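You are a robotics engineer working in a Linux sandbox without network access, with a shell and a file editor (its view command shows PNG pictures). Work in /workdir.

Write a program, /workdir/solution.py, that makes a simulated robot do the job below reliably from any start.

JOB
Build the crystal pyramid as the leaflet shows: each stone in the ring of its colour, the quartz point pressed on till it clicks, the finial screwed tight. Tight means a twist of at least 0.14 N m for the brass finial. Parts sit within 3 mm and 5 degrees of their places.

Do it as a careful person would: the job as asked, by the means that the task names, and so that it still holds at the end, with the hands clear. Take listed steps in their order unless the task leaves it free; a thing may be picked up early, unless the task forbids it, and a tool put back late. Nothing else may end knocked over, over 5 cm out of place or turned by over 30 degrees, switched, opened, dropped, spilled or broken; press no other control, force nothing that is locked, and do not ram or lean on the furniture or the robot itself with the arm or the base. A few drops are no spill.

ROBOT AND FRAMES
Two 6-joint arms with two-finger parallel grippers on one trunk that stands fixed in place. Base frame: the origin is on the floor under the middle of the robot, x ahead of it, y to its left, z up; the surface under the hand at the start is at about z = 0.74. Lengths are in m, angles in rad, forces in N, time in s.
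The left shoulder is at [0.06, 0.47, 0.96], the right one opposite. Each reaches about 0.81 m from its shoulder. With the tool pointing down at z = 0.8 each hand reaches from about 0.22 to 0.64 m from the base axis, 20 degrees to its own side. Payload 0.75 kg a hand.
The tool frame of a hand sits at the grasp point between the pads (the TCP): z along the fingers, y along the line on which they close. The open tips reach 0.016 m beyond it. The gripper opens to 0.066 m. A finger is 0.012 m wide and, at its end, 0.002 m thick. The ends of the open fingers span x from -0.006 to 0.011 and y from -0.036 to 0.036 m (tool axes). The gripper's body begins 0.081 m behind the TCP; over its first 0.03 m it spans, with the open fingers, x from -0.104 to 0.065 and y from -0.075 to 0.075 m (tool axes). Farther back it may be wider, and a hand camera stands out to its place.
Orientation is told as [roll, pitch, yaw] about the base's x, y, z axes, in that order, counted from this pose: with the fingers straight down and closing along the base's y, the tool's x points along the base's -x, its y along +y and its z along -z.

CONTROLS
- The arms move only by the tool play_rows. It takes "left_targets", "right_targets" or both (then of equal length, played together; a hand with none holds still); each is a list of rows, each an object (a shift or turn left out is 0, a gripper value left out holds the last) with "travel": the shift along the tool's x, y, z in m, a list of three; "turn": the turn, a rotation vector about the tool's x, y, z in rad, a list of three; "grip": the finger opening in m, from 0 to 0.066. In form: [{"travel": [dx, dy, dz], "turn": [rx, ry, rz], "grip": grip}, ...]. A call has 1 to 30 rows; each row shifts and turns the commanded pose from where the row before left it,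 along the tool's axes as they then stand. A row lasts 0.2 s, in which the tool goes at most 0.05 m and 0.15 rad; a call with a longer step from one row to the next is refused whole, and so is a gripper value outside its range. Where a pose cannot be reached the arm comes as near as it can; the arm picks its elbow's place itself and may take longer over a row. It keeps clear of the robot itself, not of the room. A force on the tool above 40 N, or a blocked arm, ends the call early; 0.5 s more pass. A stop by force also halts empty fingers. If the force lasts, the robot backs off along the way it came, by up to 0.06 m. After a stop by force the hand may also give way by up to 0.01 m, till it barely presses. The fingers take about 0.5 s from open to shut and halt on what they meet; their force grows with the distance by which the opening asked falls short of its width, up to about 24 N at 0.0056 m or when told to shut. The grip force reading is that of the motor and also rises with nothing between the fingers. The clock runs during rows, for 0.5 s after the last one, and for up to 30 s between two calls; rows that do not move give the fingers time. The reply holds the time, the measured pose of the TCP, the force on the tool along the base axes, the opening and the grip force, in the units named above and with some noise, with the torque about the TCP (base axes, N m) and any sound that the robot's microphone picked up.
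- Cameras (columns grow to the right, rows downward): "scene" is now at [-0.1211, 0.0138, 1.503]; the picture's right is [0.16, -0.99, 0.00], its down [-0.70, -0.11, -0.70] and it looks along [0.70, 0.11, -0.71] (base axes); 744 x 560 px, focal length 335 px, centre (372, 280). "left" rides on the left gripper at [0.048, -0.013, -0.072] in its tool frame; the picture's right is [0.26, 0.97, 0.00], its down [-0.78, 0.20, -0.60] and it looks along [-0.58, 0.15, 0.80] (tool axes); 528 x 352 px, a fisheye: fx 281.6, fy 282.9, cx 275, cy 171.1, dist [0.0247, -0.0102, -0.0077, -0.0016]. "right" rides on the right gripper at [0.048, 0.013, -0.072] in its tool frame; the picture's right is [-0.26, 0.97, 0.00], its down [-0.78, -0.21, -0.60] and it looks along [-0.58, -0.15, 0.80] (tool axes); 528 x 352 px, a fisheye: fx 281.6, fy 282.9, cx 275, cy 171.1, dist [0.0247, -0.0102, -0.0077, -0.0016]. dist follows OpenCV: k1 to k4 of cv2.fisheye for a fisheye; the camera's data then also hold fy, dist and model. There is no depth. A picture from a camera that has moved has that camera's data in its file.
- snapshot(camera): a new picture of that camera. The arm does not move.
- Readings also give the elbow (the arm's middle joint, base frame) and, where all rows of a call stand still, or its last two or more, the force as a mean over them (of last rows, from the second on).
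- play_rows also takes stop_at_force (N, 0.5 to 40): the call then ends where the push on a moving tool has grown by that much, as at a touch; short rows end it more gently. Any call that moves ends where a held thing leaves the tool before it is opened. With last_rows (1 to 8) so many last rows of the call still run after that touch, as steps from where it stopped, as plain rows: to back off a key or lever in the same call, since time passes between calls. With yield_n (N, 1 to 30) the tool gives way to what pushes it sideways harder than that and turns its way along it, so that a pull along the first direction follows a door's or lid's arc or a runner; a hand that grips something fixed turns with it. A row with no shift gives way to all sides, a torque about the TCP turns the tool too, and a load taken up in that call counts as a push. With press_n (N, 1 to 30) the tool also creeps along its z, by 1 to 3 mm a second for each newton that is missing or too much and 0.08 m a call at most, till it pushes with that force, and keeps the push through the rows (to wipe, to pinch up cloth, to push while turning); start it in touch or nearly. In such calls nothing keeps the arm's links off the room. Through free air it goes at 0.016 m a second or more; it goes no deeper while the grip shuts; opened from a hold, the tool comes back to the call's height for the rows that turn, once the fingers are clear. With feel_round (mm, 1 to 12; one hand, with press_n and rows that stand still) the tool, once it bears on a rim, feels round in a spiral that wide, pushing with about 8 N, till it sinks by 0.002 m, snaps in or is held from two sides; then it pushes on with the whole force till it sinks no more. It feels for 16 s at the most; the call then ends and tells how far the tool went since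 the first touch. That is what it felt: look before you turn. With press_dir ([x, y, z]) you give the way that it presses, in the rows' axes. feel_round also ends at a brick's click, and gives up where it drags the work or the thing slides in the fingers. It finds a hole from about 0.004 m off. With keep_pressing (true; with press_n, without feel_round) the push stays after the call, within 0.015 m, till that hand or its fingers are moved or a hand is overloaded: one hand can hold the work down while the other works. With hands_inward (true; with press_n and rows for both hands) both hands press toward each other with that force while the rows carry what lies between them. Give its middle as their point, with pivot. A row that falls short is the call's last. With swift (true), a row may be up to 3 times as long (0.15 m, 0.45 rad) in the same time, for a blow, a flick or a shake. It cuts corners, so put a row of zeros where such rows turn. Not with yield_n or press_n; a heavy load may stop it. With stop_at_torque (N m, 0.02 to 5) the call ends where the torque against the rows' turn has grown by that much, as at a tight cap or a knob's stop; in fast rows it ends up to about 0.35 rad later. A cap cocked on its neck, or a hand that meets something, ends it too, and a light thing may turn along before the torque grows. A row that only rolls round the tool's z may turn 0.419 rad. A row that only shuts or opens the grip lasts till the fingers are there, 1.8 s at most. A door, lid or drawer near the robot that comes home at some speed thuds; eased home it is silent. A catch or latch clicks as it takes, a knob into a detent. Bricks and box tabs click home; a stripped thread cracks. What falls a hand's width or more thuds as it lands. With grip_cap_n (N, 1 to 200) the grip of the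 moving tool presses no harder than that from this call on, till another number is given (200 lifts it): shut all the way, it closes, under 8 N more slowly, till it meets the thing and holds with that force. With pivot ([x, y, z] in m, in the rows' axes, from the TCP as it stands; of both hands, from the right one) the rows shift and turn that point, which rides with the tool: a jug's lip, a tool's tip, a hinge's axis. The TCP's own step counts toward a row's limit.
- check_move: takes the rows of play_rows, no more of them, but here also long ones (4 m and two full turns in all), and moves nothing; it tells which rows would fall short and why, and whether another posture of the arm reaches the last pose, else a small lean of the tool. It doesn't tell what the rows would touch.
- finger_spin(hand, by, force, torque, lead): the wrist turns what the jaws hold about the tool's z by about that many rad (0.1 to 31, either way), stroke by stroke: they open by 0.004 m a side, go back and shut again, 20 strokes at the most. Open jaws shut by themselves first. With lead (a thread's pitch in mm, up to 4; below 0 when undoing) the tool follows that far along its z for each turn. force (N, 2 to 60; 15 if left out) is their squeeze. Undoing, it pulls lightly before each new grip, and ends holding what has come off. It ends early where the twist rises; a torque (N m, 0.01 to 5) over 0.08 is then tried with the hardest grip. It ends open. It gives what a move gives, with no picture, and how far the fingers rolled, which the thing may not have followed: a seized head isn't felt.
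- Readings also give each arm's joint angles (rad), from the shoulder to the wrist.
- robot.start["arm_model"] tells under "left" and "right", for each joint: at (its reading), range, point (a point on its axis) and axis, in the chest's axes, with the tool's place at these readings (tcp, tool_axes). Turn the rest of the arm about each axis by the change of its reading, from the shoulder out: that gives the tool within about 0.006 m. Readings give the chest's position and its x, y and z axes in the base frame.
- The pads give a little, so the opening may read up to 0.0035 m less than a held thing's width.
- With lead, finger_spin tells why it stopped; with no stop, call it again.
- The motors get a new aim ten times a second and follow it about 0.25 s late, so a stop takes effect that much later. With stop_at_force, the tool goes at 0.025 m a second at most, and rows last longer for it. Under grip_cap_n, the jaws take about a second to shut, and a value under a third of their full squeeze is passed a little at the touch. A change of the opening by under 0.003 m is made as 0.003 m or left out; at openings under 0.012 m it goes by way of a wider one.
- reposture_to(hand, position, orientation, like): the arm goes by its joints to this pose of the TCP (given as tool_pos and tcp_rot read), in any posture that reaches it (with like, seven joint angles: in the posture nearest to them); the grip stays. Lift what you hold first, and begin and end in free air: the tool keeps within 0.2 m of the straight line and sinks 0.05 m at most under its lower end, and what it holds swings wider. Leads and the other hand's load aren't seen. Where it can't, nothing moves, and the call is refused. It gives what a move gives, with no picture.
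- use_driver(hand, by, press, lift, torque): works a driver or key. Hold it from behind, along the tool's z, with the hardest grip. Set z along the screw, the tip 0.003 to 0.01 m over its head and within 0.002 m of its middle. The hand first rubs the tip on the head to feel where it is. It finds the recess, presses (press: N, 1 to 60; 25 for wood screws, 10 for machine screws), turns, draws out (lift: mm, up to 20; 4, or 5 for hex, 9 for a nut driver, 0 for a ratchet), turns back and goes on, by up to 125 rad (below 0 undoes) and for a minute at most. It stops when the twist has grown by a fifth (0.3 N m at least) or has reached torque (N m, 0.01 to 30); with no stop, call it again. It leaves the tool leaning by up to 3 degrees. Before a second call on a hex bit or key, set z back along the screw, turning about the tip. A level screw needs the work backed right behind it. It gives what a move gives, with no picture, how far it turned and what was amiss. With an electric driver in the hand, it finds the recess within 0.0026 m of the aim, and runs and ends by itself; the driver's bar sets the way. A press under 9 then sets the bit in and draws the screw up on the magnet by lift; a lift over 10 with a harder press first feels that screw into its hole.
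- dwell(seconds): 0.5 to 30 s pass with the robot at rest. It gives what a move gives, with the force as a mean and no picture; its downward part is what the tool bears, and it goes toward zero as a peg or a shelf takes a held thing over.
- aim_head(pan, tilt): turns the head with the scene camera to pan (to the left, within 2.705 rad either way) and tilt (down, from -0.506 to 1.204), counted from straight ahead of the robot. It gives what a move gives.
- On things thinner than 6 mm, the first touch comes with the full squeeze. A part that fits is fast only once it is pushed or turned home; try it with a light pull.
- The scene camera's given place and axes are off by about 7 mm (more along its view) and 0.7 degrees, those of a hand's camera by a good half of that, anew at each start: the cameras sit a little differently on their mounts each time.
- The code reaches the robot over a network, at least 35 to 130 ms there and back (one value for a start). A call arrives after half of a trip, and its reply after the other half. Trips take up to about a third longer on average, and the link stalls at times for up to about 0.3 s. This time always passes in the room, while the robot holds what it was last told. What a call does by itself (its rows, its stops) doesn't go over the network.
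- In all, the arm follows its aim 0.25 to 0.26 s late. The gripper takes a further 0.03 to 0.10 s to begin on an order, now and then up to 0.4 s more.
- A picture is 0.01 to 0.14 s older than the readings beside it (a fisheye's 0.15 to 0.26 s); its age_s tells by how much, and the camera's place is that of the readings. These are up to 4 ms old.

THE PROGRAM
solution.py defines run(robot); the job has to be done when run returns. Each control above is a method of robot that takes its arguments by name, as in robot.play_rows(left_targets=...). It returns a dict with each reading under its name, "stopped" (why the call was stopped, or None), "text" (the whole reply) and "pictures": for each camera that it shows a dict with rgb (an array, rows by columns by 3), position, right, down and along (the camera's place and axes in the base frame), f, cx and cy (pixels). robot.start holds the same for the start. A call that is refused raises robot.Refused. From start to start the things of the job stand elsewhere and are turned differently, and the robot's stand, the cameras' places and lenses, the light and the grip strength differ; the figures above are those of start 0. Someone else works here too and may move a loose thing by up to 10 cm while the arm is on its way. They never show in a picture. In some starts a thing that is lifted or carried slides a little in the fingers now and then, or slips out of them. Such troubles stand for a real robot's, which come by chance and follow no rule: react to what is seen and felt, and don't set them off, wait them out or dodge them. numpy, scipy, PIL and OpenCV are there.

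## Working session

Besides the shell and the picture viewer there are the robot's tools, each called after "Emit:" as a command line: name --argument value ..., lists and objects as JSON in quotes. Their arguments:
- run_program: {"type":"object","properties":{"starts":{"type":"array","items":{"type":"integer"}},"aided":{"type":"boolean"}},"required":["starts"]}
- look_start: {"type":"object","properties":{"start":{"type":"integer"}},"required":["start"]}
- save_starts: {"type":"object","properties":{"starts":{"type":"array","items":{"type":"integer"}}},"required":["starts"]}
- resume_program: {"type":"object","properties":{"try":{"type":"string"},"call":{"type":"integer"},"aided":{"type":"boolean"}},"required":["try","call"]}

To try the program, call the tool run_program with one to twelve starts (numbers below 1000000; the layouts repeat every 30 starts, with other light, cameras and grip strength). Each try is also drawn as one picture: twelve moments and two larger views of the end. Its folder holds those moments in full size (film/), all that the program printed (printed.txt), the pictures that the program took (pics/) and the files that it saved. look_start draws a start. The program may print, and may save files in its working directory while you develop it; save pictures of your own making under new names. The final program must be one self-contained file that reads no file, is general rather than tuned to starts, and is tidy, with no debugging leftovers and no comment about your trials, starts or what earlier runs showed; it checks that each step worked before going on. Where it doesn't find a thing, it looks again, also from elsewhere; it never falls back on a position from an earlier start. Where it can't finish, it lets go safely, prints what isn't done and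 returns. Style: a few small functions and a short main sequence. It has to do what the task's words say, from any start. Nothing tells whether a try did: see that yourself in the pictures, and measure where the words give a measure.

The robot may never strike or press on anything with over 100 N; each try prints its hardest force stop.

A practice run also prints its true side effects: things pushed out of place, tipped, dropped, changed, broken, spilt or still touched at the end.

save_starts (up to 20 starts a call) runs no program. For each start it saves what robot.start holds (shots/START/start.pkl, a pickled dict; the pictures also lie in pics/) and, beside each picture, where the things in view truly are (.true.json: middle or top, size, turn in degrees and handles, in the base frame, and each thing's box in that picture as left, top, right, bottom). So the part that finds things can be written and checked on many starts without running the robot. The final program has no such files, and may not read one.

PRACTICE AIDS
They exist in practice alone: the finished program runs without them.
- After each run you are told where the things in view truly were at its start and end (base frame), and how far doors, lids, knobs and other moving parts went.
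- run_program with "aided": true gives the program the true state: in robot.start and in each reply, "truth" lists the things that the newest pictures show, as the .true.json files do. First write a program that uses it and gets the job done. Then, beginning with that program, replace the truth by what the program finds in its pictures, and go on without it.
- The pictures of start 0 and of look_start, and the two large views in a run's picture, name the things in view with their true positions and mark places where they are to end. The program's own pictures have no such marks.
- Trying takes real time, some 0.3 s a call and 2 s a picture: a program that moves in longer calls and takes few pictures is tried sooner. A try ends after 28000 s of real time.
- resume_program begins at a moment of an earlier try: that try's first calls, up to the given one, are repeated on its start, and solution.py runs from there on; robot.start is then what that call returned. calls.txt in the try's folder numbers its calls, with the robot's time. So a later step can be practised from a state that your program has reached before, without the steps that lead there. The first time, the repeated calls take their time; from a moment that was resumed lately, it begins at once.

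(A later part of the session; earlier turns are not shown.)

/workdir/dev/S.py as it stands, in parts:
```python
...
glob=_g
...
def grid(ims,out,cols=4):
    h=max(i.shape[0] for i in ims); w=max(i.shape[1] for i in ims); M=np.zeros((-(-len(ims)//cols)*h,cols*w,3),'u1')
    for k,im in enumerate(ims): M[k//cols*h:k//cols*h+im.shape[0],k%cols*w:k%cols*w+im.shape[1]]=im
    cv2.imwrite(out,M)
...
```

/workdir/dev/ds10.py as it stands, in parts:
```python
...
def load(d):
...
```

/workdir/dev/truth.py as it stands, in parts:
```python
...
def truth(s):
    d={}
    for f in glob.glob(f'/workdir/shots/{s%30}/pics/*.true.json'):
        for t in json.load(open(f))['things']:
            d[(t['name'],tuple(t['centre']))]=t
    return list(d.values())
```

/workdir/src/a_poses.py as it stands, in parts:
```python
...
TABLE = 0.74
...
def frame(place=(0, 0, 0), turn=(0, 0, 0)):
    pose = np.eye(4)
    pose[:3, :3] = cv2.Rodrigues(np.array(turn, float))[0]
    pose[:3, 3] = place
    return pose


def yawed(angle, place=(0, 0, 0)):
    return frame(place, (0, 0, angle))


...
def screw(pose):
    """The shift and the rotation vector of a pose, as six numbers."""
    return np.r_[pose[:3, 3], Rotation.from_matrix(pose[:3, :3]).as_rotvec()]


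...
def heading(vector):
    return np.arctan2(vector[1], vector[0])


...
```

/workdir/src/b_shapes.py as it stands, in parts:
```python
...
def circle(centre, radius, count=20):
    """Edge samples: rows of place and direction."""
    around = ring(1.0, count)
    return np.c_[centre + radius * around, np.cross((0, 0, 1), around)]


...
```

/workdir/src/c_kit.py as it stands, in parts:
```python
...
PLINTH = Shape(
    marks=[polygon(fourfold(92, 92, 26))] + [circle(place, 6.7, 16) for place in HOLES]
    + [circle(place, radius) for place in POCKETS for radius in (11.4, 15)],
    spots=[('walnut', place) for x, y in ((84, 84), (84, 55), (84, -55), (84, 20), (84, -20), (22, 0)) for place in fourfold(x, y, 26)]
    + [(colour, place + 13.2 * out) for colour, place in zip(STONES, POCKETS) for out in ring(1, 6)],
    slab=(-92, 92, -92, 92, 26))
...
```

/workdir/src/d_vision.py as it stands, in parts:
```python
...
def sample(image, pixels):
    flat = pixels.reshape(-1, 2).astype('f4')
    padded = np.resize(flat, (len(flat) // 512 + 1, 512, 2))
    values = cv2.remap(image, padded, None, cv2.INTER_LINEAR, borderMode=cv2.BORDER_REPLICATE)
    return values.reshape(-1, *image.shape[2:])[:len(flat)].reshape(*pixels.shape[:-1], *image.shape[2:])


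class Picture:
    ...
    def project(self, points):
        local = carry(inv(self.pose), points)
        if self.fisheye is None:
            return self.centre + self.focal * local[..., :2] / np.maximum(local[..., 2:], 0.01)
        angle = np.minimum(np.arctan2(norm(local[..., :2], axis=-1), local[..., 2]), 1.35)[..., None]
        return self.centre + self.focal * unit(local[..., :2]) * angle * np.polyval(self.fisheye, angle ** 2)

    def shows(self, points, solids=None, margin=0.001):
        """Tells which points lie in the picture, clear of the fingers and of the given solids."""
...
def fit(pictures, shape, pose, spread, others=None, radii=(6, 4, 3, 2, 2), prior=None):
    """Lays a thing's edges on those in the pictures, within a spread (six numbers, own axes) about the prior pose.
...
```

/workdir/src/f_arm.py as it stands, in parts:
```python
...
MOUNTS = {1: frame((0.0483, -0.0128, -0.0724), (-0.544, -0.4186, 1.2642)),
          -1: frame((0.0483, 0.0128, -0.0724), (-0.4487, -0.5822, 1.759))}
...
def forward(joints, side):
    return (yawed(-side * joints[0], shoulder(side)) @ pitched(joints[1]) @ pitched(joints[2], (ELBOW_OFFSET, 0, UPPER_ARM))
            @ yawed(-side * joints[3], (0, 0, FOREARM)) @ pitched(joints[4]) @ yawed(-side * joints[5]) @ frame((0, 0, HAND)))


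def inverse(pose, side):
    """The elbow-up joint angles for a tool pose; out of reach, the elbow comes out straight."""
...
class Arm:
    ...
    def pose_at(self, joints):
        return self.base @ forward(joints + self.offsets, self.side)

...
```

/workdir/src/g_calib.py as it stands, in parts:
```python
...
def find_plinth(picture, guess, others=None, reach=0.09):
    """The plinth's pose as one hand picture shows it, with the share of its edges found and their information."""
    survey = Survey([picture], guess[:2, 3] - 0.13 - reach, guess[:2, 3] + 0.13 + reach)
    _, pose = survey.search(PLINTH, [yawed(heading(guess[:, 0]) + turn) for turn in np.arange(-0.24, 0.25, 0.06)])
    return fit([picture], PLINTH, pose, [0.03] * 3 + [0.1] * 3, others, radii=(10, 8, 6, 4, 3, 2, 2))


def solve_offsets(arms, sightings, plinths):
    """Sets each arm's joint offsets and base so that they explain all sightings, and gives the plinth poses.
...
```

```bash
cd /workdir && cat src/f_arm.py src/g_calib.py
```

```text
# ---------------------------------------------------------------------------------------------- the arms

DOWN = np.diag([-1.0, 1, -1, 1])
ELBOW_OFFSET, UPPER_ARM, FOREARM, HAND = 0.0595, 0.3001, 0.3001, 0.1998
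JOINT_LOW, JOINT_HIGH = np.array([-2.5, -1.7, 0.3, -2.9, 0.2, -3.0]), np.array([2.5, 1.2, 3.0, 2.9, 2.15, 3.0])
JOINT_PLAY = np.array([0.002, 0.010, 0.005, 0.002, 0.003, 0.002])
OPEN = 0.066
MOUNTS = {1: frame((0.0483, -0.0128, -0.0724), (-0.544, -0.4186, 1.2642)),
          -1: frame((0.0483, 0.0128, -0.0724), (-0.4487, -0.5822, 1.759))}
# Three straight edges of a finger, in millimetres, y counted from its pad.
FINGER_EDGES = np.array([[(-1.12, -0.14, 16.85), (-21.76, 5.61, -40.06)], [(4.76, -0.15, 16.8), (-1.12, -0.14, 16.85)],
                         [(17.63, 21.29, -27.52), (7.69, -0.2, 22.19)]])


def shoulder(side):
    return np.array([0.06, 0.47 * side, 0.96])


def forward(joints, side):
    return (yawed(-side * joints[0], shoulder(side)) @ pitched(joints[1]) @ pitched(joints[2], (ELBOW_OFFSET, 0, UPPER_ARM))
            @ yawed(-side * joints[3], (0, 0, FOREARM)) @ pitched(joints[4]) @ yawed(-side * joints[5]) @ frame((0, 0, HAND)))


def inverse(pose, side):
    """The elbow-up joint angles for a tool pose; out of reach, the elbow comes out straight."""
    wrist = pose[:3, 3] - HAND * pose[:3, 2] - shoulder(side)
    upper, crook = np.hypot(ELBOW_OFFSET, UPPER_ARM), np.arctan2(ELBOW_OFFSET, UPPER_ARM)
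    bend = np.arccos(np.clip((wrist @ wrist - upper ** 2 - FOREARM ** 2) / (2 * upper * FOREARM), -1, 1))
    lift = np.arctan2(norm(wrist[:2]), wrist[2]) - np.arctan2(FOREARM * np.sin(bend), upper + FOREARM * np.cos(bend))
    hand = (yawed(heading(wrist)) @ pitched(lift + bend))[:3, :3].T @ pose[:3, :3]
    return np.array([-side * heading(wrist), lift - crook, bend + crook, -side * heading(hand[:, 2]),
                     np.arccos(np.clip(hand[2, 2], -1, 1)), -side * np.arctan2(hand[2, 1], -hand[2, 0])])


def pointing(azimuth, tilt, place=(0, 0, 0)):
    """A tool pose whose camera faces the azimuth, with the fingers tilted from straight down towards it."""
    return yawed(azimuth, place) @ pitched(-tilt) @ DOWN


class Arm:
    """One arm: its readings, its calibration and its basic moves."""

    def __init__(self, robot, name):
        self.robot, self.name, self.side = robot, name, 1 if name == 'left' else -1
        self.offsets, self.base, self.mount, self.mat = np.zeros(6), np.eye(4), MOUNTS[self.side], None
        self.note(robot.start)
        self.sent, self.taut, self.adrift = self.joints, np.zeros(6), True

    def note(self, reply):
        read = frame(reply[self.name + '_tool_pos'], Rotation.from_euler('xyz', reply[self.name + '_tcp_rot']).as_rotvec())
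        self.joints, self.opening, self.reply = inverse(read @ DOWN, self.side), reply[self.name + '_width'], reply

    @property
    def pose(self):
        return self.pose_at(self.joints)

    def pose_at(self, joints):
        return self.base @ forward(joints + self.offsets, self.side)

    def joints_for(self, pose):
        return inverse(inv(self.base) @ pose, self.side) - self.offsets

    def slack(self, pose):
        """How far the joints would be from their ends at a pose; below zero it is out of reach."""
        joints = self.joints_for(pose)
        return min((joints - JOINT_LOW).min(), (JOINT_HIGH - joints).min(), joints[2] + self.offsets[2] - JOINT_LOW[2])

    def bearing(self, place):
        return heading(place[:2] - shoulder(self.side)[:2])

    def play(self, path, grip=None, **options):
        """Sends the arm through a list of joint angles, a row each. Gives the reason if it was stopped."""
        rows, poses = [], [forward(joints, self.side) for joints in [self.sent, *path]]
        for before, after in zip(poses, poses[1:]):
            step = screw(inv(before) @ after)
            count = int(max(norm(step[:3]) / 0.048, norm(step[3:]) / 0.145)) + 1
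            for k in range(count):
                travel = frame(turn=-step[3:] * k / count)[:3, :3] @ step[:3] / count
                rows.append({'travel': travel.tolist(), 'turn': (step[3:] / count).tolist()})
        if grip is not None:
            rows[0]['grip'] = float(np.clip(grip, 0, OPEN))
        for first in range(0, len(rows), 30):
            self.note(self.robot.play_rows(**{self.name + '_targets': rows[first:first + 30]}, **options))
            stopped = self.reply['stopped'] or next((key for key in self.reply if 'out of reach' in key), None)
            if stopped:
                self.sent, self.adrift = self.joints, True
                return stopped
        self.sent = path[-1]

    def steer(self, path, **options):
        """Follows a list of tool poses from where the arm is, taking up each joint's play where it turns back."""
        goals, commands, last, command = [self.joints_for(pose) for pose in path], [], self.joints, self.sent
        for goal in goals:
            taut = np.clip(self.taut + (goal - last) / 0.002, -1, 1)
            command = command + goal - last + (taut - self.taut) * JOINT_PLAY
            commands.append(command)
            self.taut, last = taut, goal
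        return self.play(commands, **options)

    def sweep(self, goal, grip=None):
        """Moves by the joints to a pose in free air, without sagging under the straight line."""
        if self.slack(goal) < -0.03:
            raise Trouble('a pose is out of reach')
        start, end = self.sent, self.joints_for(goal)
        heights = [forward(joints, self.side)[2, 3] for joints in (start, end)]
        count = int(max(norm(goal[:3, 3] - self.pose[:3, 3]) / 0.028, np.abs(end - start).max() / 0.09)) + 2
        path = []
        for share in (1 - np.cos(np.pi * np.arange(1, count + 1) / count)) / 2:
            pose = forward(start + share * (end - start), self.side)
            lifted = inverse(raised(pose, max(np.interp(share, (0, 1), heights) - pose[2, 3], 0)), self.side)
            path.append(lifted if lifted[2] > JOINT_LOW[2] else start + share * (end - start))
        self.taut = np.clip(self.taut + (end - start) / 0.01, -1, 1)
        stopped = self.play(path, grip)
        if stopped:
            raise Trouble(stopped)

    def reposture(self, joints):
        """Goes to some joint angles as an absolute aim, after which the commanded pose is known again."""
        pose = forward(joints, self.side)
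        self.note(self.robot.reposture_to(hand=self.name, position=pose[:3, 3].tolist(), like=np.insert(joints, 2, 0).tolist(),
                                          orientation=Rotation.from_matrix((pose @ DOWN)[:3, :3]).as_euler('xyz').tolist()))
        self.sent, self.adrift = joints, False

    def rest_pose(self):
        place = np.array([0.28, 0.47 * self.side, 1.05])
        return pointing(self.bearing(place), 0, place)

    def picture(self):
        picture = Picture(self.robot.snapshot(camera=self.name)['pictures'][self.name], self.pose @ self.mount, self.mount, self.opening)
        picture.joints = self.joints
        if self.mat is not None:
            picture.classify(self.mat)
        return picture


# ---------------------------------------------------------------------------------------------- calibration

def find_mount(arm, pictures):
    """The camera's true place on the hand, from the outline of the open fingers."""
    steps = np.linspace(0.08, 0.92, 16)[:, None]
    edges = [np.c_[(a + steps * (b - a) + (0, OPEN / 2 / MM, 0)) * (1, side, 1), np.tile(unit(b - a) * (side, 1, side), (16, 1))]
             for a, b in FINGER_EDGES for side in (1, -1)]
    fingers, blend = Shape(marks=edges), copy.copy(pictures[0])
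    blend.pose, blend.fingers, blend.light = MOUNTS[arm.side], [], np.mean([picture.light for picture in pictures], 0)
    points, _, normals, _ = outline(blend, fingers, np.eye(4), None)
    shifts = np.stack(np.meshgrid(*[np.arange(-0.016, 0.0161, 0.0016)] * 3), -1).reshape(-1, 3)
    pixels, bright = blend.project(points + shifts[:, None]), np.log(blend.light.mean(2) + 0.05)
    scores = (sample(bright, pixels + 4 * normals) - sample(bright, pixels - 4 * normals)).mean(1)
    pose, quality, _ = fit([blend], fingers, frame(shifts[scores.argmax()]), [0.005] * 3 + [0.0045] * 3, radii=(5, 3, 2, 2, 2))
    if quality < 0.5:
        raise Trouble('the fingers do not show in the hand camera')
    return inv(pose) @ MOUNTS[arm.side]


def plinth_views(arm, plinth, count):
    """Tool poses in free air that show the plinth, as unlike each other as can be."""
    poses, target = [], carry(plinth, HOLES[0] * MM)
    sight = arm.mount[:3, :3] @ unit(np.array([0, -0.28, 1]))
    for swing, tilt, lean, height in itertools.product((-1.1, -0.6, 0, 0.6, 1.1), (0, 0.25, 0.5), (-0.25, 0, 0.25), (0.915, 0.98)):
        pose = pointing(arm.bearing(target) + swing, tilt) @ frame(turn=(lean, 0, 0))
        eye, ray = carry(pose, arm.mount[:3, 3]), pose[:3, :3] @ sight
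        pose[:3, 3] = target - eye + ray * (height + eye[2] - target[2]) / ray[2]
        if arm.slack(pose) > 0.1 and pose[0, 3] > 0.26:
            poses.append(pose)
    if not poses:
        return []
    joints = np.array([arm.joints_for(pose) for pose in poses]) * (1, 1, 1, 1, 1, 0.5)
    chosen = [int(np.abs(joints[:, 3:]).sum(1).argmin())]
    while len(chosen) < min(count, len(poses)):
        chosen.append(int(norm(joints[:, None] - joints[chosen], axis=2).min(1).argmax()))
    return [poses[k] for k in sorted(chosen, key=lambda k: joints[k, 5])]


def find_plinth(picture, guess, others=None, reach=0.09):
    """The plinth's pose as one hand picture shows it, with the share of its edges found and their information."""
    survey = Survey([picture], guess[:2, 3] - 0.13 - reach, guess[:2, 3] + 0.13 + reach)
    _, pose = survey.search(PLINTH, [yawed(heading(guess[:, 0]) + turn) for turn in np.arange(-0.24, 0.25, 0.06)])
    return fit([picture], PLINTH, pose, [0.03] * 3 + [0.1] * 3, others, radii=(10, 8, 6, 4, 3, 2, 2))


def solve_offsets(arms, sightings, plinths):
    """Sets each arm's joint offsets and base so that they explain all sightings, and gives the plinth poses.

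    A sighting is (arm, joint angles, number of the plinth pose, plinth in the camera, information matrix).
    """
    whiteners = [inv(np.linalg.cholesky(inv(information) + np.diag([0.0004] * 3 + [0.002] * 3) ** 2)) for *_, information in sightings]
    spreads = np.r_[np.tile([0.04] * 6 + [0.002, 0.002, 0.001], 2), np.tile([0.02, 0.02, 0.05], len(plinths))]
    centre = np.concatenate([np.zeros(18)] + [np.r_[pose[:2, 3], heading(pose[:, 0])] for pose in plinths])

    def adopt(numbers):
        for arm, own in zip(arms, numbers[:18].reshape(2, 9)):
            arm.offsets, arm.base = own[:6], frame(own[6:])
        return [yawed(yaw, (x, y, TABLE)) for x, y, yaw in numbers[18:].reshape(-1, 3)]

    def misses(numbers):
        placed = adopt(numbers)
        errors = [screw(inv(arm.pose_at(joints) @ arm.mount @ seen) @ placed[k]) for arm, joints, k, seen, _ in sightings]
        return np.concatenate([w @ e for w, e in zip(whiteners, errors)] + [(numbers - centre) / spreads])

    rough = least_squares(misses, centre, x_scale=spreads, max_nfev=4).x
    return adopt(least_squares(misses, rough, x_scale=spreads, loss='soft_l1', f_scale=2, max_nfev=8).x)
```

```bash
cd /workdir && cat dev/S.py dev/logwrap.py dev/exp3.py dev/ds10.py dev/build.py dev/truth.py
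```

```text
import glob as _g, pickle, json, sys, time
for _f in sorted(_g.glob('/workdir/src/*.py')): exec(compile(open(_f).read(),_f,'exec'))
np.set_printoptions(precision=2,suppress=True,linewidth=200)
glob=_g
def loadpic(f):
    f=f[:-4] if f.endswith('.png') else f
    p=json.load(open(f+'.json')); p['rgb']=cv2.imread(f+'.png')[...,::-1].copy(); return p
def campose(p):
    T=np.eye(4); T[:3,:3]=Rotation.from_matrix(np.array([p['right'],p['down'],p['along']]).T).as_matrix(); T[:3,3]=p['position']; return T
def draw(pic,items,box=None,scale=3,others=None,gamma=1):
    im=cv2.resize((255*(pic.rgb[...,::-1]/255.)**gamma).astype('u1'),None,fx=scale,fy=scale,interpolation=cv2.INTER_CUBIC); allp=[]
    for shape,pose in items:
        P,uv,nr,b=outline(pic,shape,pose,others); allp.append(uv)
        for (u,v),k in zip((uv+.5)*scale-.5,b): cv2.circle(im,(int(round(u)),int(round(v))),0 if scale<3 else 1,(255,255,0) if k else (0,255,0),-1)
    if box:
        uv=np.concatenate(allp); c=(uv.min(0)+uv.max(0))/2*scale if len(uv) else np.array([0,0]); im=cv2.getRectSubPix(im,(box,box),tuple(np.round(c)))
    return im
def grid(ims,out,cols=4):
    h=max(i.shape[0] for i in ims); w=max(i.shape[1] for i in ims); M=np.zeros((-(-len(ims)//cols)*h,cols*w,3),'u1')
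    for k,im in enumerate(ims): M[k//cols*h:k//cols*h+im.shape[0],k%cols*w:k%cols*w+im.shape[1]]=im
    cv2.imwrite(out,M)
def readlog(d):
    out=[]
    with open(d+'/log.pkl','rb') as f:
        while True:
            try: out.append(pickle.load(f))
            except EOFError: return out
def kept(d):
    out=[]
    with open(d+'/keep.pkl','rb') as f:
        while True:
            try: out.append(pickle.load(f))
            except EOFError: return out
import pickle
def note(*a):
    with open('notes.txt', 'a') as f: print(*[np.round(x, 2) if isinstance(x, (float, np.ndarray)) else x for x in a], file=f)
def keep(*a):
    with open('keep.pkl', 'ab') as f: pickle.dump(a, f)
np.set_printoptions(suppress=True, linewidth=200)
class _Log:
    def __init__(s, robot):
        s._r, s.start, s.Refused, s.n = robot, robot.start, robot.Refused, 0
        s._put('start', {}, robot.start)
    def _put(s, name, kw, o):
        d = {k: v for k, v in o.items() if k != 'pictures'}
        with open('log.pkl', 'ab') as f: pickle.dump((s.n, name, kw, d), f)
    def __getattr__(s, name):
        def call(**kw):
            o = getattr(s._r, name)(**kw); s.n += 1; s._put(name, kw, o); return o
        return call
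def run(robot):
    global JOINT_PLAY
    robot = _Log(robot)
    arms = [Arm(robot, 'left'), Arm(robot, 'right')]
    for a in arms: a.reposture(a.joints_for(a.rest_pose()))
    robot.aim_head(pan=0.05, tilt=0.9)
    d = robot.snapshot(camera='scene')['pictures']['scene']
    T = np.eye(4); T[:3, :3] = Rotation.from_matrix(np.array([d['right'], d['down'], d['along']]).T).as_matrix(); T[:3, 3] = d['position']
    head = Picture(d, T); head.classify(np.median(head.mat_colours(), 0)); keep('head', robot.n)
    _, P = Survey([head], (0.17, -0.35), (0.75, 0.45)).search(PLINTH, [yawed(a) for a in np.arange(0, 2 * np.pi, np.pi / 24)])
    P, q, _ = fit([head], PLINTH, P, [.01, .01, 1e-4, 1e-4, 1e-4, .1], radii=(3, 2, 2))
    pls, sight = [P], []
    for a in arms[::-1]:
        pics = []
        for v in plinth_views(a, P, 7):
            a.sweep(v); pics.append(a.picture()); keep('view', robot.n, a.side, a.joints, a.taut, a.sent)
        a.sweep(a.rest_pose())
        a.mount = find_mount(a, pics); a.mat = np.median(np.concatenate([p.mat_colours() for p in pics]), 0); Q = []
        for p in pics:
            p.mount, p.pose = a.mount, a.pose_at(p.joints) @ a.mount; p.classify(a.mat)
            pose, q, I = find_plinth(p, pls[0]); Q.append(q)
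            if q > .55: sight.append((a, p.joints, 0, inv(p.pose) @ pose, I)); pls = solve_offsets(arms, sight, [P])
        note(a.name, np.array(Q), a.offsets * 1e3, a.base[:3, 3] * 1e3)
    note('rms', np.array([screw(inv(a.pose_at(j) @ a.mount @ Z) @ pls[0]) for a, j, k, Z, I in sight]).std(0) * 1e3, pls[0][:2, 3] * 1e3)
    keep('calib', [(a.offsets, a.base, a.mount, a.mat) for a in arms], pls[0], P, [(a.side, j, Z, I) for a, j, k, Z, I in sight])
    a = arms[0]; rng = np.random.RandomState(int(a.offsets[3] * 1e6) % 1000); base = JOINT_PLAY.copy(); b = a.bearing(pls[0][:3, 3])
    for trial in range(15):
        variant = trial % 3; JOINT_PLAY = base * (0, 0.7, 1.4)[variant]
        r, bb = rng.uniform(.36, .52), b + rng.uniform(-.15, .05)
        goal = pointing(bb + rng.uniform(-1.2, 1.2), rng.choice([0, .3]), shoulder(1) + (r * np.cos(bb), r * np.sin(bb), -0.06))
        a.sweep(raised(goal, .05)); a.steer([raised(goal, h) for h in (.04, .03, .02, .016)]); E = []
        def err():
            e = carry(a.pose, carry(inv(goal), goal[:3, 3] - (0, 0, .04))) - goal[:3, 3] + (0, 0, .04)
            E.append(e @ yawed(bb)[:3, :3] * 1e3); return e
        err()
        for h in (.012, .009, .006, .004): a.steer([raised(goal, h)]); e = err()
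        for k in range(6):
            if norm(e[:2]) < .0005: break
            a.steer([raised(goal, min(e[2], .004))]); e = err()
        if trial < 4: a.picture(); keep('land', robot.n, a.joints, a.taut)
        a.steer([raised(goal, e[2] - .002), raised(goal, e[2] - .004)]); err()
        if trial < 4: a.picture(); keep('land', robot.n, a.joints, a.taut)
        keep('trial', variant, np.array(E))
        a.sweep(raised(goal, .07))
import sys; sys.path.insert(0,'/workdir/dev')
from S import *; from truth import truth
class R: pass
def load(d):
    K=kept(d); log=readlog(d); r=R(); r.start=log[0][3]; arms=[Arm(r,'left'),Arm(r,'right')]; cal=[k for k in K if k[0]=='calib'][0]
    for a,c in zip(arms,cal[1]): a.offsets,a.base,a.mount,a.mat=c
    fs=sorted(f for f in glob.glob(d+'/pics/*.png') if '/000_' not in f); pics=[]
    hd=loadpic(fs[0]); head=Picture(hd,campose(hd)); head.classify(np.median(head.mat_colours(),0)); head.file=fs[0]
    for f,k in zip(fs[1:],[k for k in K if k[0] in('view','land')]):
        a=arms['right' in f]; j,taut=(k[3],k[4]) if k[0]=='view' else (k[2],k[3])
        p=Picture(loadpic(f),a.pose_at(j)@a.mount,a.mount,OPEN); p.joints,p.taut,p.arm,p.kind,p.file=j,taut,a,k[0],f; p.classify(a.mat); pics.append(p)
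    return arms,head,pics,cal[2],cal[3]
if __name__=='__main__':
    out=[]
    for d in sorted(glob.glob('runs/010_*')):
        arms,head,pics,P,P0=load(d); Q=[]
        for p in pics:
            pose,q,I=fit([p],PLINTH,P,[.03]*3+[.1]*3,radii=(8,6,4,3,2,2)); Q.append(q)
            if q>.7: out.append((d,p.arm.side,p.kind,p.mount,p.joints,p.taut,inv(p.pose)@pose,I,P,p.arm.offsets))
        print(d,np.array(Q))
    pickle.dump(out,open('/tmp/s10.pkl','wb'))
import sys,glob
def source(extra=()):
    return ''.join(open(f).read() for f in sorted(glob.glob('/workdir/src/*.py'))+list(extra))
if __name__=='__main__':
    open('/workdir/solution.py','w').write(source(sys.argv[1:]).rstrip()+'\n')
import json,glob
def truth(s):
    d={}
    for f in glob.glob(f'/workdir/shots/{s%30}/pics/*.true.json'):
        for t in json.load(open(f))['things']:
            d[(t['name'],tuple(t['centre']))]=t
    return list(d.values())
```

View /workdir/start0/pics/000_scene.png

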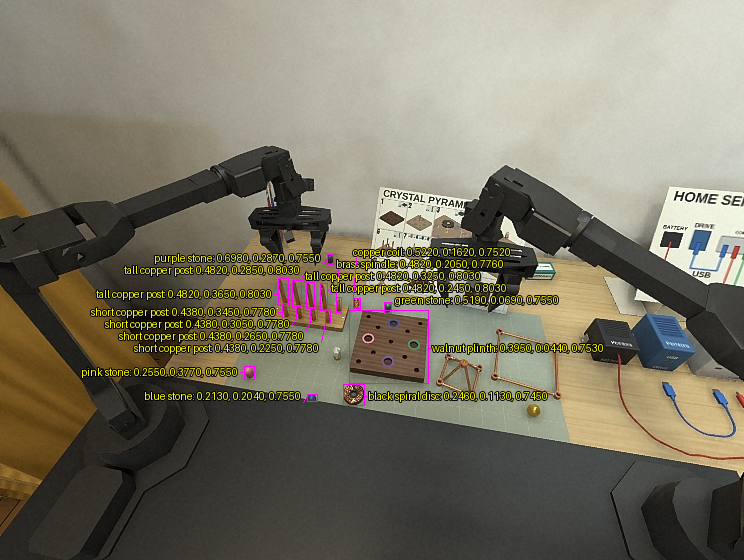

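```bash
cd /workdir && ls runs/ && ls runs/007_start21/pics | head -80 && ls runs/004_start0/pics | head -80 && cat dev/mont.py dev/top.py && python3 -c "
import sys; sys.path.insert(0,'dev')
from truth import truth
for t in truth(0): print(t)
"
```

```text
002_start1
004_start0
005_start13
006_start22
006_start25
006_start7
007_start21
007_start3
008_start1
009_start26
009_start29
009_start6
010_start30
010_start32
010_start35
010_start36
010_start37
010_start39
010_start44
010_start51
010_start54
010_start59
000_left.json
000_left.png
000_right.json
000_right.png
000_scene.json
000_scene.png
006_left.json
006_left.png
008_left.json
008_left.png
010_left.json
010_left.png
013_left.json
013_left.png
015_left.json
015_left.png
017_left.json
017_left.png
024_right.json
024_right.png
026_right.json
026_right.png
028_right.json
028_right.png
031_right.json
031_right.png
033_right.json
033_right.png
035_right.json
035_right.png
040_right.json
040_right.png
043_right.json
043_right.png
045_right.json
045_right.png
048_right.json
048_right.png
051_right.json
051_right.png
053_right.json
053_right.png
056_right.json
056_right.png
058_right.json
058_right.png
062_right.json
062_right.png
064_right.json
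064_right.png
066_right.json
066_right.png
069_right.json
069_right.png
072_right.json
072_right.png
074_right.json
074_right.png
077_right.json
077_right.png
079_right.json
079_right.png
083_right.json
083_right.png
088_left.json
088_left.png
090_left.json
090_left.png
092_left.json
092_left.png
095_left.json
095_left.png
098_left.json
098_left.png
100_left.json
100_left.png
103_left.json
103_left.png
105_left.json
105_left.png
000_left.json
000_left.png
000_right.json
000_right.png
000_scene.json
000_scene.png
003_scene.json
003_scene.png
005_right.json
005_right.png
007_right.json
007_right.png
010_right.json
010_right.png
012_right.json
012_right.png
014_right.json
014_right.png
016_right.json
016_right.png
019_right.json
019_right.png
021_right.json
021_right.png
023_right.json
023_right.png
025_right.json
025_right.png
028_right.json
028_right.png
030_left.json
030_left.png
032_left.json
032_left.png
035_left.json
035_left.png
037_left.json
037_left.png
import sys,cv2,numpy as np
def mont(files,out,cols=2,scale=1.5,rot=False):
    ims=[]
    for f in files:
        im=cv2.imread(f) if isinstance(f,str) else f
        if rot: im=cv2.rotate(im,cv2.ROTATE_180)
        im=cv2.resize(im,None,fx=scale,fy=scale,interpolation=cv2.INTER_CUBIC)
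        if isinstance(f,str): cv2.putText(im,f.split('/')[-1][:-4],(4,14),0,0.5,(0,255,255),1)
        ims.append(im)
    h=max(i.shape[0] for i in ims); w=max(i.shape[1] for i in ims)
    rows=(len(ims)+cols-1)//cols
    M=np.zeros((rows*h,cols*w,3),np.uint8)
    for k,im in enumerate(ims): M[k//cols*h:k//cols*h+im.shape[0],k%cols*w:k%cols*w+im.shape[1]]=im
    cv2.imwrite(out,M)
if __name__=='__main__':
    mont(sys.argv[5:],sys.argv[1],int(sys.argv[2]),float(sys.argv[3]),sys.argv[4]=='r')
import pickle,cv2,numpy as np,sys
sys.path.insert(0,'dev')
from mont import mont
def top(p,z=0.745,res=0.002):
    xs=np.arange(0.85,0.12,-res); ys=np.arange(0.65,-0.6,-res)
    X,Y=np.meshgrid(xs,ys,indexing='ij')
    P=np.stack([X,Y,np.full_like(X,z)],-1)-p['position']
    d=P@p['along']; u=p['cx']+p['f']*(P@p['right'])/d; v=p['cy']+p['f']*(P@p['down'])/d
    return cv2.remap(p['rgb'][...,::-1],u.astype('f4'),v.astype('f4'),cv2.INTER_CUBIC)
if __name__=='__main__':
  for g in range(3):
    ims=[]
    for s in range(g*12,min(30,g*12+12)):
        p=pickle.load(open(f'shots/{s}/start.pkl','rb'))['pictures']['scene']
        im=top(p); cv2.putText(im,str(s),(5,20),0,0.7,(0,0,255),2); ims.append(im)
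    mont(ims,f'/tmp/top{g}.png',3,1)
{'name': 'walnut plinth', 'centre': [0.395, 0.044, 0.753], 'size': [0.184, 0.184, 0.026], 'yaw': -90.0, 'tilt': 0, 'foot_top_z': [0.74, 0.766], 'box': [63, -67, 228, 112]}
{'name': 'tall copper post', 'centre': [0.482, 0.365, 0.803], 'size': [0.012, 0.012, 0.113], 'yaw': -90.0, 'tilt': 0, 'foot_top_z': [0.746, 0.859], 'box': [338, 143, 359, 188]}
{'name': 'tall copper post', 'centre': [0.482, 0.325, 0.803], 'size': [0.012, 0.012, 0.113], 'yaw': -90.0, 'tilt': 0, 'foot_top_z': [0.746, 0.859], 'box': [313, 135, 330, 179]}
{'name': 'tall copper post', 'centre': [0.482, 0.285, 0.803], 'size': [0.012, 0.012, 0.113], 'yaw': -90.0, 'tilt': 0, 'foot_top_z': [0.746, 0.859], 'box': [287, 126, 297, 169]}
{'name': 'tall copper post', 'centre': [0.482, 0.245, 0.803], 'size': [0.012, 0.012, 0.113], 'yaw': -90.0, 'tilt': 0, 'foot_top_z': [0.746, 0.859], 'box': [253, 119, 269, 158]}
{'name': 'short copper post', 'centre': [0.438, 0.345, 0.778], 'size': [0.012, 0.012, 0.063], 'yaw': -90.0, 'tilt': 0, 'foot_top_z': [0.746, 0.809], 'box': [338, 112, 351, 132]}
{'name': 'short copper post', 'centre': [0.438, 0.305, 0.778], 'size': [0.012, 0.012, 0.063], 'yaw': -90.0, 'tilt': 0, 'foot_top_z': [0.746, 0.809], 'box': [310, 103, 323, 123]}
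{'name': 'short copper post', 'centre': [0.438, 0.265, 0.778], 'size': [0.012, 0.012, 0.063], 'yaw': -90.0, 'tilt': 0, 'foot_top_z': [0.746, 0.809], 'box': [283, 94, 293, 112]}
{'name': 'short copper post', 'centre': [0.438, 0.225, 0.778], 'size': [0.012, 0.012, 0.063], 'yaw': -90.0, 'tilt': 0, 'foot_top_z': [0.746, 0.809], 'box': [251, 84, 264, 103]}
{'name': 'brass spindle', 'centre': [0.482, 0.205, 0.776], 'size': [0.012, 0.012, 0.061], 'yaw': -90.0, 'tilt': 0, 'foot_top_z': [0.746, 0.807], 'box': [227, 110, 242, 133]}
{'name': 'black spiral disc', 'centre': [0.246, 0.113, 0.745], 'size': [0.05, 0.048, 0.01], 'yaw': 10.0, 'tilt': 0, 'foot_top_z': [0.74, 0.75], 'box': [195, -87, 241, -47]}
{'name': 'copper coil', 'centre': [0.522, 0.162, 0.752], 'size': [0.019, 0.018, 0.024], 'yaw': 11.0, 'tilt': 0, 'foot_top_z': [0.74, 0.764], 'box': [196, 121, 212, 140]}
{'name': 'purple stone', 'centre': [0.698, 0.287, 0.755], 'size': [0.02, 0.02, 0.031], 'yaw': 57.0, 'tilt': 0, 'foot_top_z': [0.74, 0.771], 'box': [248, 225, 261, 242]}
{'name': 'green stone', 'centre': [0.519, 0.069, 0.755], 'size': [0.02, 0.02, 0.031], 'yaw': 62.0, 'tilt': 0, 'foot_top_z': [0.74, 0.771]}
{'name': 'blue stone', 'centre': [0.213, 0.204, 0.755], 'size': [0.02, 0.02, 0.031], 'yaw': -116.0, 'tilt': 0, 'foot_top_z': [0.74, 0.771], 'box': [287, -85, 305, -66]}
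{'name': 'pink stone', 'centre': [0.255, 0.377, 0.755], 'size': [0.02, 0.02, 0.031], 'yaw': 172.0, 'tilt': 0, 'foot_top_z': [0.74, 0.771], 'box': [400, -7, 425, 13]}
```

```bash
cd /workdir && python3 dev/mont.py /tmp/m1.png 4 0.9 n $(ls runs/007_start21/pics/*.png | grep -v 000_ | sed -n '7,30p') && python3 dev/mont.py /tmp/m2.png 4 0.9 n $(ls runs/007_start21/pics/*.png | grep -v 000_ | sed -n '31,54p'); ls runs/007_start21/pics/*.png | wc -l; ls runs/007_start3/pics/*.png | wc -l; ls runs/007_start21 runs/004_start0
```

```text
51
15
runs/004_start0:
calls.txt
film
film.png
pics
printed.txt
solution.py

runs/007_start21:
calls.txt
film
film.png
log.pkl
moves.txt
pics
printed.txt
solution.py
```

View /tmp/m1.png

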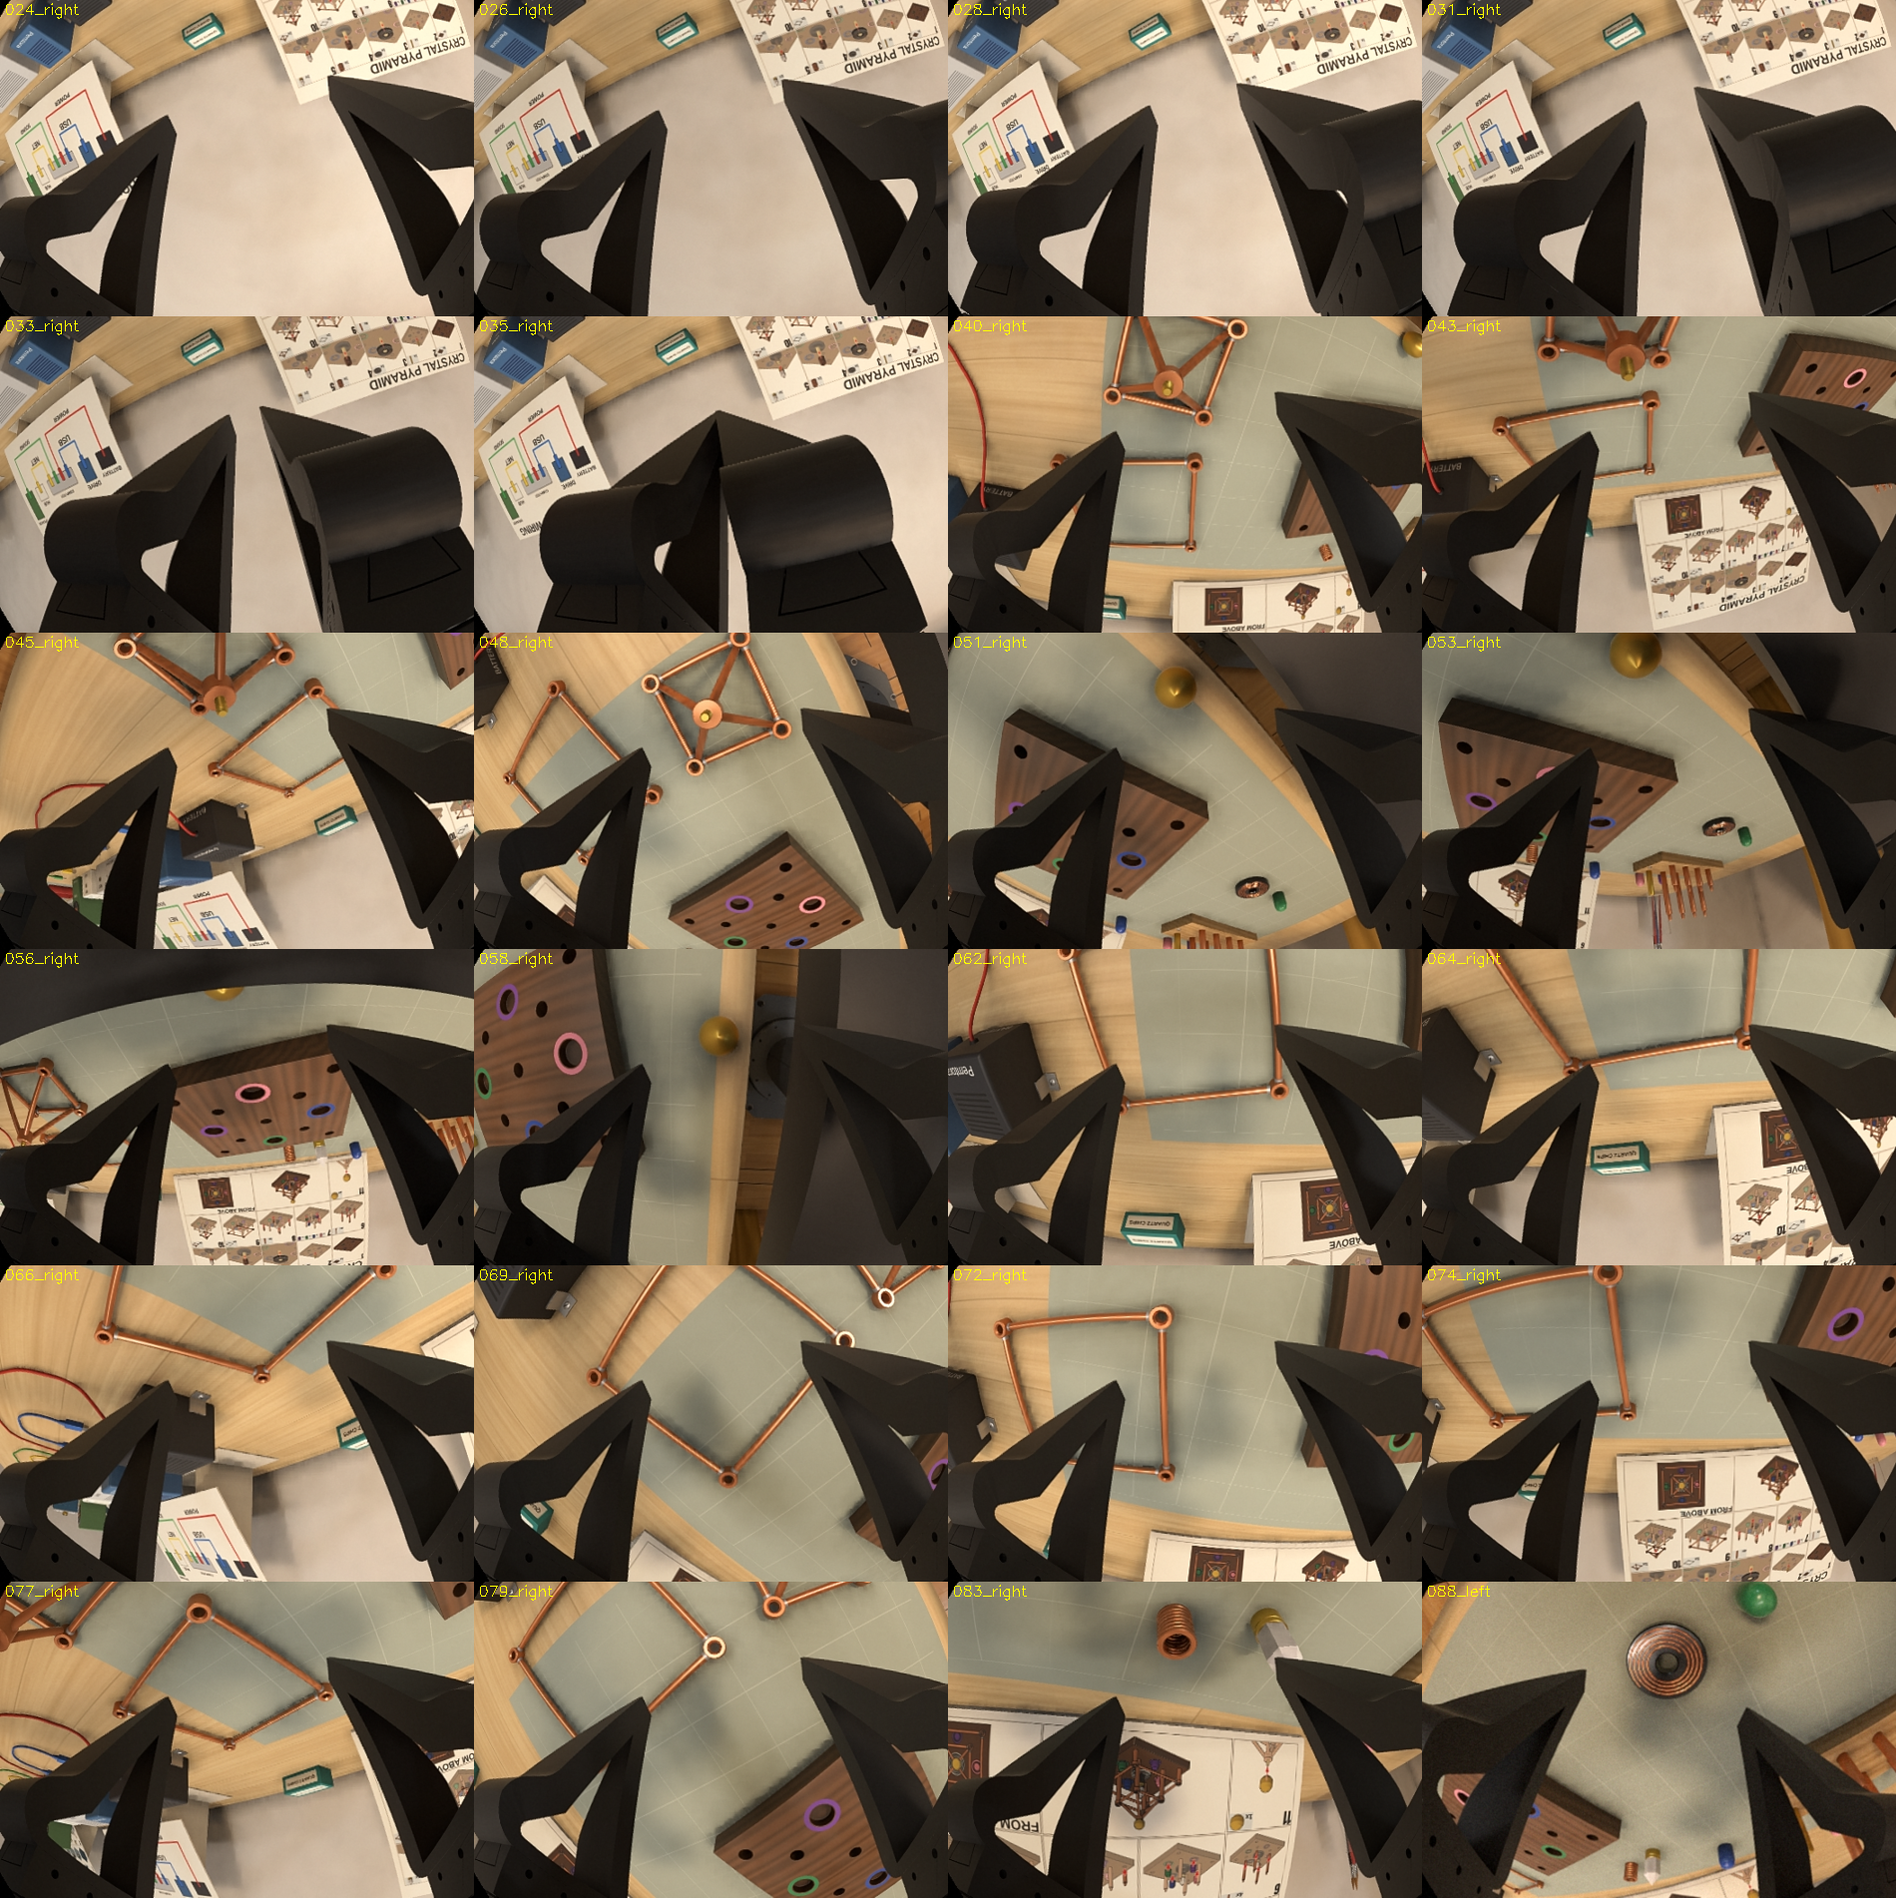

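```bash
cd /workdir && python3 - <<'E'
import re
p='src/c_kit.py'; s=open(p).read()
s=s.replace("circle(place, 6.7, 16)","circle(place, 6.55, 16)").replace("(11.4, 15)","(11.2, 15.2)")
open(p,'w').write(s)
p='src/f_arm.py'; s=open(p).read()
s=s.replace("self.offsets, self.base, self.mount, self.mat = np.zeros(6), np.eye(4), MOUNTS[self.side], None","self.offsets, self.base, self.tool, self.mount, self.mat = np.zeros(6), np.eye(4), np.eye(4), MOUNTS[self.side], None")
s=s.replace("return self.base @ forward(joints + self.offsets, self.side)","return self.base @ forward(joints + self.offsets, self.side) @ self.tool")
s=s.replace("inverse(inv(self.base) @ pose, self.side) - self.offsets","inverse(inv(self.base) @ pose @ inv(self.tool), self.side) - self.offsets")
s=s.replace("JOINT_PLAY = np.array([0.002, 0.010, 0.005, 0.002, 0.003, 0.002])","JOINT_PLAY = np.array([0.0014, 0.007, 0.0035, 0.0014, 0.002, 0.0014])")
open(p,'w').write(s)
p='src/g_calib.py'; s=open(p).read()
i=s.index('def solve_offsets')
s=s[:i]+'''def solve_offsets(arms, sightings, plinths):
    """Sets each arm's joint offsets, base and tool so that they explain all sightings, and gives the plinth poses.

    A sighting is (arm, joint angles, number of the plinth pose, plinth in the camera, information matrix).
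    """
    whiteners = [inv(np.linalg.cholesky(inv(information) + np.diag([0.0003] * 3 + [0.0018] * 3) ** 2)) for *_, information in sightings]
    own_spreads = [0.04] * 6 + [0.0015, 0.0015, 0.001] + [0.001, 0.001, 0.002, 0.003, 0.003]
    spreads = np.r_[own_spreads, own_spreads, np.tile([0.02, 0.02, 0.05], len(plinths))]
    centre = np.concatenate([np.zeros(28)] + [np.r_[pose[:2, 3], heading(pose[:, 0])] for pose in plinths])

    def adopt(numbers):
        for arm, own in zip(arms, numbers[:28].reshape(2, 14)):
            arm.offsets, arm.base, arm.tool = own[:6], frame(own[6:9]), frame(own[9:12], (*own[12:], 0))
        return [yawed(yaw, (x, y, TABLE)) for x, y, yaw in numbers[28:].reshape(-1, 3)]

    def misses(numbers):
        placed = adopt(numbers)
        errors = [screw(inv(arm.pose_at(joints) @ arm.mount @ seen) @ placed[k]) for arm, joints, k, seen, _ in sightings]
        return np.concatenate([w @ e for w, e in zip(whiteners, errors)] + [(numbers - centre) / spreads])

    rough = least_squares(misses, centre, x_scale=spreads, max_nfev=3).x
    return adopt(least_squares(misses, rough, x_scale=spreads, loss='soft_l1', f_scale=2, max_nfev=5).x)
'''
open(p,'w').write(s)
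E
cat > /tmp/c1.py <<'E'
import sys; sys.path.insert(0,'/workdir/dev')
from ds10 import *
out={}
for d in sorted(glob.glob('runs/010_*')):
    arms,head,pics,P,P0=load(d); t0=time.time()
    for a in arms: a.offsets,a.base=np.zeros(6),np.eye(4)
    views=[p for p in pics if p.kind=='view']; sight=[]; pls=[P0]; todo=list(views); Q=[]
    for rnd in range(3):
        left=[]
        for p in todo:
            a=p.arm; p.pose=a.pose_at(p.joints)@a.mount
            pose,q,I=find_plinth(p,pls[0])
            if q>.65: sight.append((a,p.joints,0,inv(p.pose)@pose,I))
            else: left.append(p)
        Q.append(len(left)); 
        if len(left)<len(todo): pls=solve_offsets(arms,sight,[P0])
        todo=left
    s=int(d.split('start')[1]); tp=[t for t in truth(s) if 'plinth' in t['name']][0]
    E=np.array([screw(inv(a.pose_at(j)@a.mount@Z)@pls[0]) for a,j,k,Z,I in sight])
    L=[]
    for p in pics:
        if p.kind=='land':
            p.pose=p.arm.pose_at(p.joints)@p.arm.mount; pose,q,I=fit([p],PLINTH,pls[0],[.03]*3+[.1]*3,radii=(6,4,3,2,2))
            if q>.7: L.append(screw(inv(pose)@pls[0]))
    print(s,Q,E.std(0)*1e3,'land',np.sqrt((np.array(L)**2).mean(0))*1e3,'P',(pls[0][:2,3]-tp['centre'][:2])*1e3,[screw(a.tool)[:5]*1e3 for a in arms],round(time.time()-t0))
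    out[d]=([(a.offsets,a.base,a.tool) for a in arms],pls[0])
pickle.dump(out,open('dev/cal10.pkl','wb'))
E
python3 /tmp/c1.py
```

```text
30 [2, 0, 0] [0.47 0.33 0.42 2.47 3.12 1.57] land [0.54 0.89 0.53 3.99 2.97 3.07] P [-2.76 -1.48] [array([-0.26,  0.02, -0.65,  3.33, -1.49]), array([-0.74, -0.24, -1.11, -0.17, -3.56])] 4
32 [1, 0, 0] [0.29 0.6  0.46 3.52 3.24 2.38] land [0.37 0.49 0.61 2.31 1.56 1.28] P [-1.17  1.88] [array([-0.79,  0.52, -1.85, -1.88, -0.52]), array([-1.31,  0.06, -2.38, -5.83, -1.12])] 4
35 [2, 0, 0] [0.51 0.38 0.23 1.88 1.86 2.06] land [0.7  0.29 0.62 1.21 2.63 1.58] P [-1.5   2.11] [array([-0.21,  0.01, -0.84, -2.93,  0.08]), array([-0.73,  0.22, -2.68, -1.71, -5.6 ])] 4
36 [1, 0, 0] [0.46 0.43 0.58 3.33 2.5  3.04] land [0.94 2.17 0.76 2.22 3.67 0.98] P [ 3.44 -0.69] [array([-0.87,  1.07, -3.42, -0.33, -5.94]), array([-0.44, -0.26, -2.66, -3.06,  0.36])] 4
37 [0, 0, 0] [0.51 0.49 0.56 3.16 3.45 2.43] land [0.52 1.   0.64 1.77 1.31 1.78] P [4.47 0.33] [array([-1.04, -0.67, -1.47,  0.79, -3.22]), array([-0.17,  0.39, -1.3 ,  5.18, -6.84])] 3
39 [5, 0, 0] [0.47 0.49 0.4  2.77 1.74 1.35] land [0.58 0.41 0.56 1.24 6.35 1.48] P [ 4.   -1.87] [array([-0.92, -0.3 , -1.  , -1.02, -1.95]), array([-1.17, -0.39, -1.54, -6.8 ,  0.58])] 4
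44 [5, 2, 2] [0.29 0.69 0.66 2.82 1.8  1.32] land [0.36 0.34 0.35 2.19 1.75 0.81] P [1.46 4.71] [array([ 0.  ,  0.3 , -1.07,  1.47, -4.22]), array([-1.11,  0.05, -1.39, -7.88, -2.37])] 5
51 [0, 0, 0] [0.47 0.33 0.48 3.05 2.82 1.19] land [1.4  1.14 0.99 8.59 4.07 3.67] P [4.94 4.86] [array([-0.44,  0.15, -2.89,  2.86, -0.44]), array([-0.56, -0.44, -1.99, -1.22, -4.1 ])] 3
54 [0, 0, 0] [0.41 0.35 0.25 1.75 1.82 1.17] land [0.53 0.93 0.6  3.29 2.49 1.36] P [4.27 3.62] [array([-0.16,  0.14, -1.3 , -0.01, -0.16]), array([-0.31,  0.04, -0.59,  0.14,  3.72])] 3
59 [0, 0, 0] [0.59 0.27 0.33 2.23 2.58 1.72] land [0.63 0.76 1.07 2.64 2.79 2.19] P [1.19 6.72] [array([-0.16, -0.56, -1.89, -3.53, -5.49]), array([-0.96, -0.07, -2.61, -1.34, -0.5 ])] 3
```

```bash
cd /workdir && python3 - <<'E'
p='dev/ds10.py'; s=open(p).read()
s=s.replace("    fs=sorted(","    c2=pickle.load(open('/workdir/dev/cal10.pkl','rb'))[d]\n    for a,c in zip(arms,c2[0]): a.offsets,a.base,a.tool=c\n    fs=sorted(").replace("return arms,head,pics,cal[2],cal[3]","return arms,head,pics,c2[1],cal[3]")
s=s[:s.index("if __name__")]
open(p,'w').write(s)
E
cat > /tmp/c2.py <<'E'
import sys; sys.path.insert(0,'/workdir/dev')
from ds10 import *
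# top-down mosaics of the likeness + colours
def mosaic(pics,z=0.75,res=0.0012):
    xs=np.arange(0.80,0.14,-res); ys=np.arange(0.62,-0.55,-res); X,Y=np.meshgrid(xs,ys,indexing='ij'); pts=np.stack([X,Y,np.full_like(X,z)],-1).reshape(-1,3)
    best=np.zeros(len(pts)); im=np.zeros((len(pts),3),'u1'); cnt=np.zeros(len(pts))
    for p in pics:
        s=p.shows(pts,margin=.002); d=pts-p.pose[:3,3]; w=s*(-d[:,2])/norm(d,axis=1)**2; m=w>best; best[m]=w[m]; im[m]=sample(p.rgb,p.project(pts[m])); cnt+=s
    return im.reshape(*X.shape,3)[...,::-1]
ims=[]
for d in sorted(glob.glob('runs/010_*'))[:2]:
    arms,head,pics,P,P0=load(d); ims+=[mosaic([head]),mosaic([p for p in pics if p.kind=='view'])]
grid(ims,'/tmp/a.png',2)
E
python3 /tmp/c2.py
```

```text
(no output)
```

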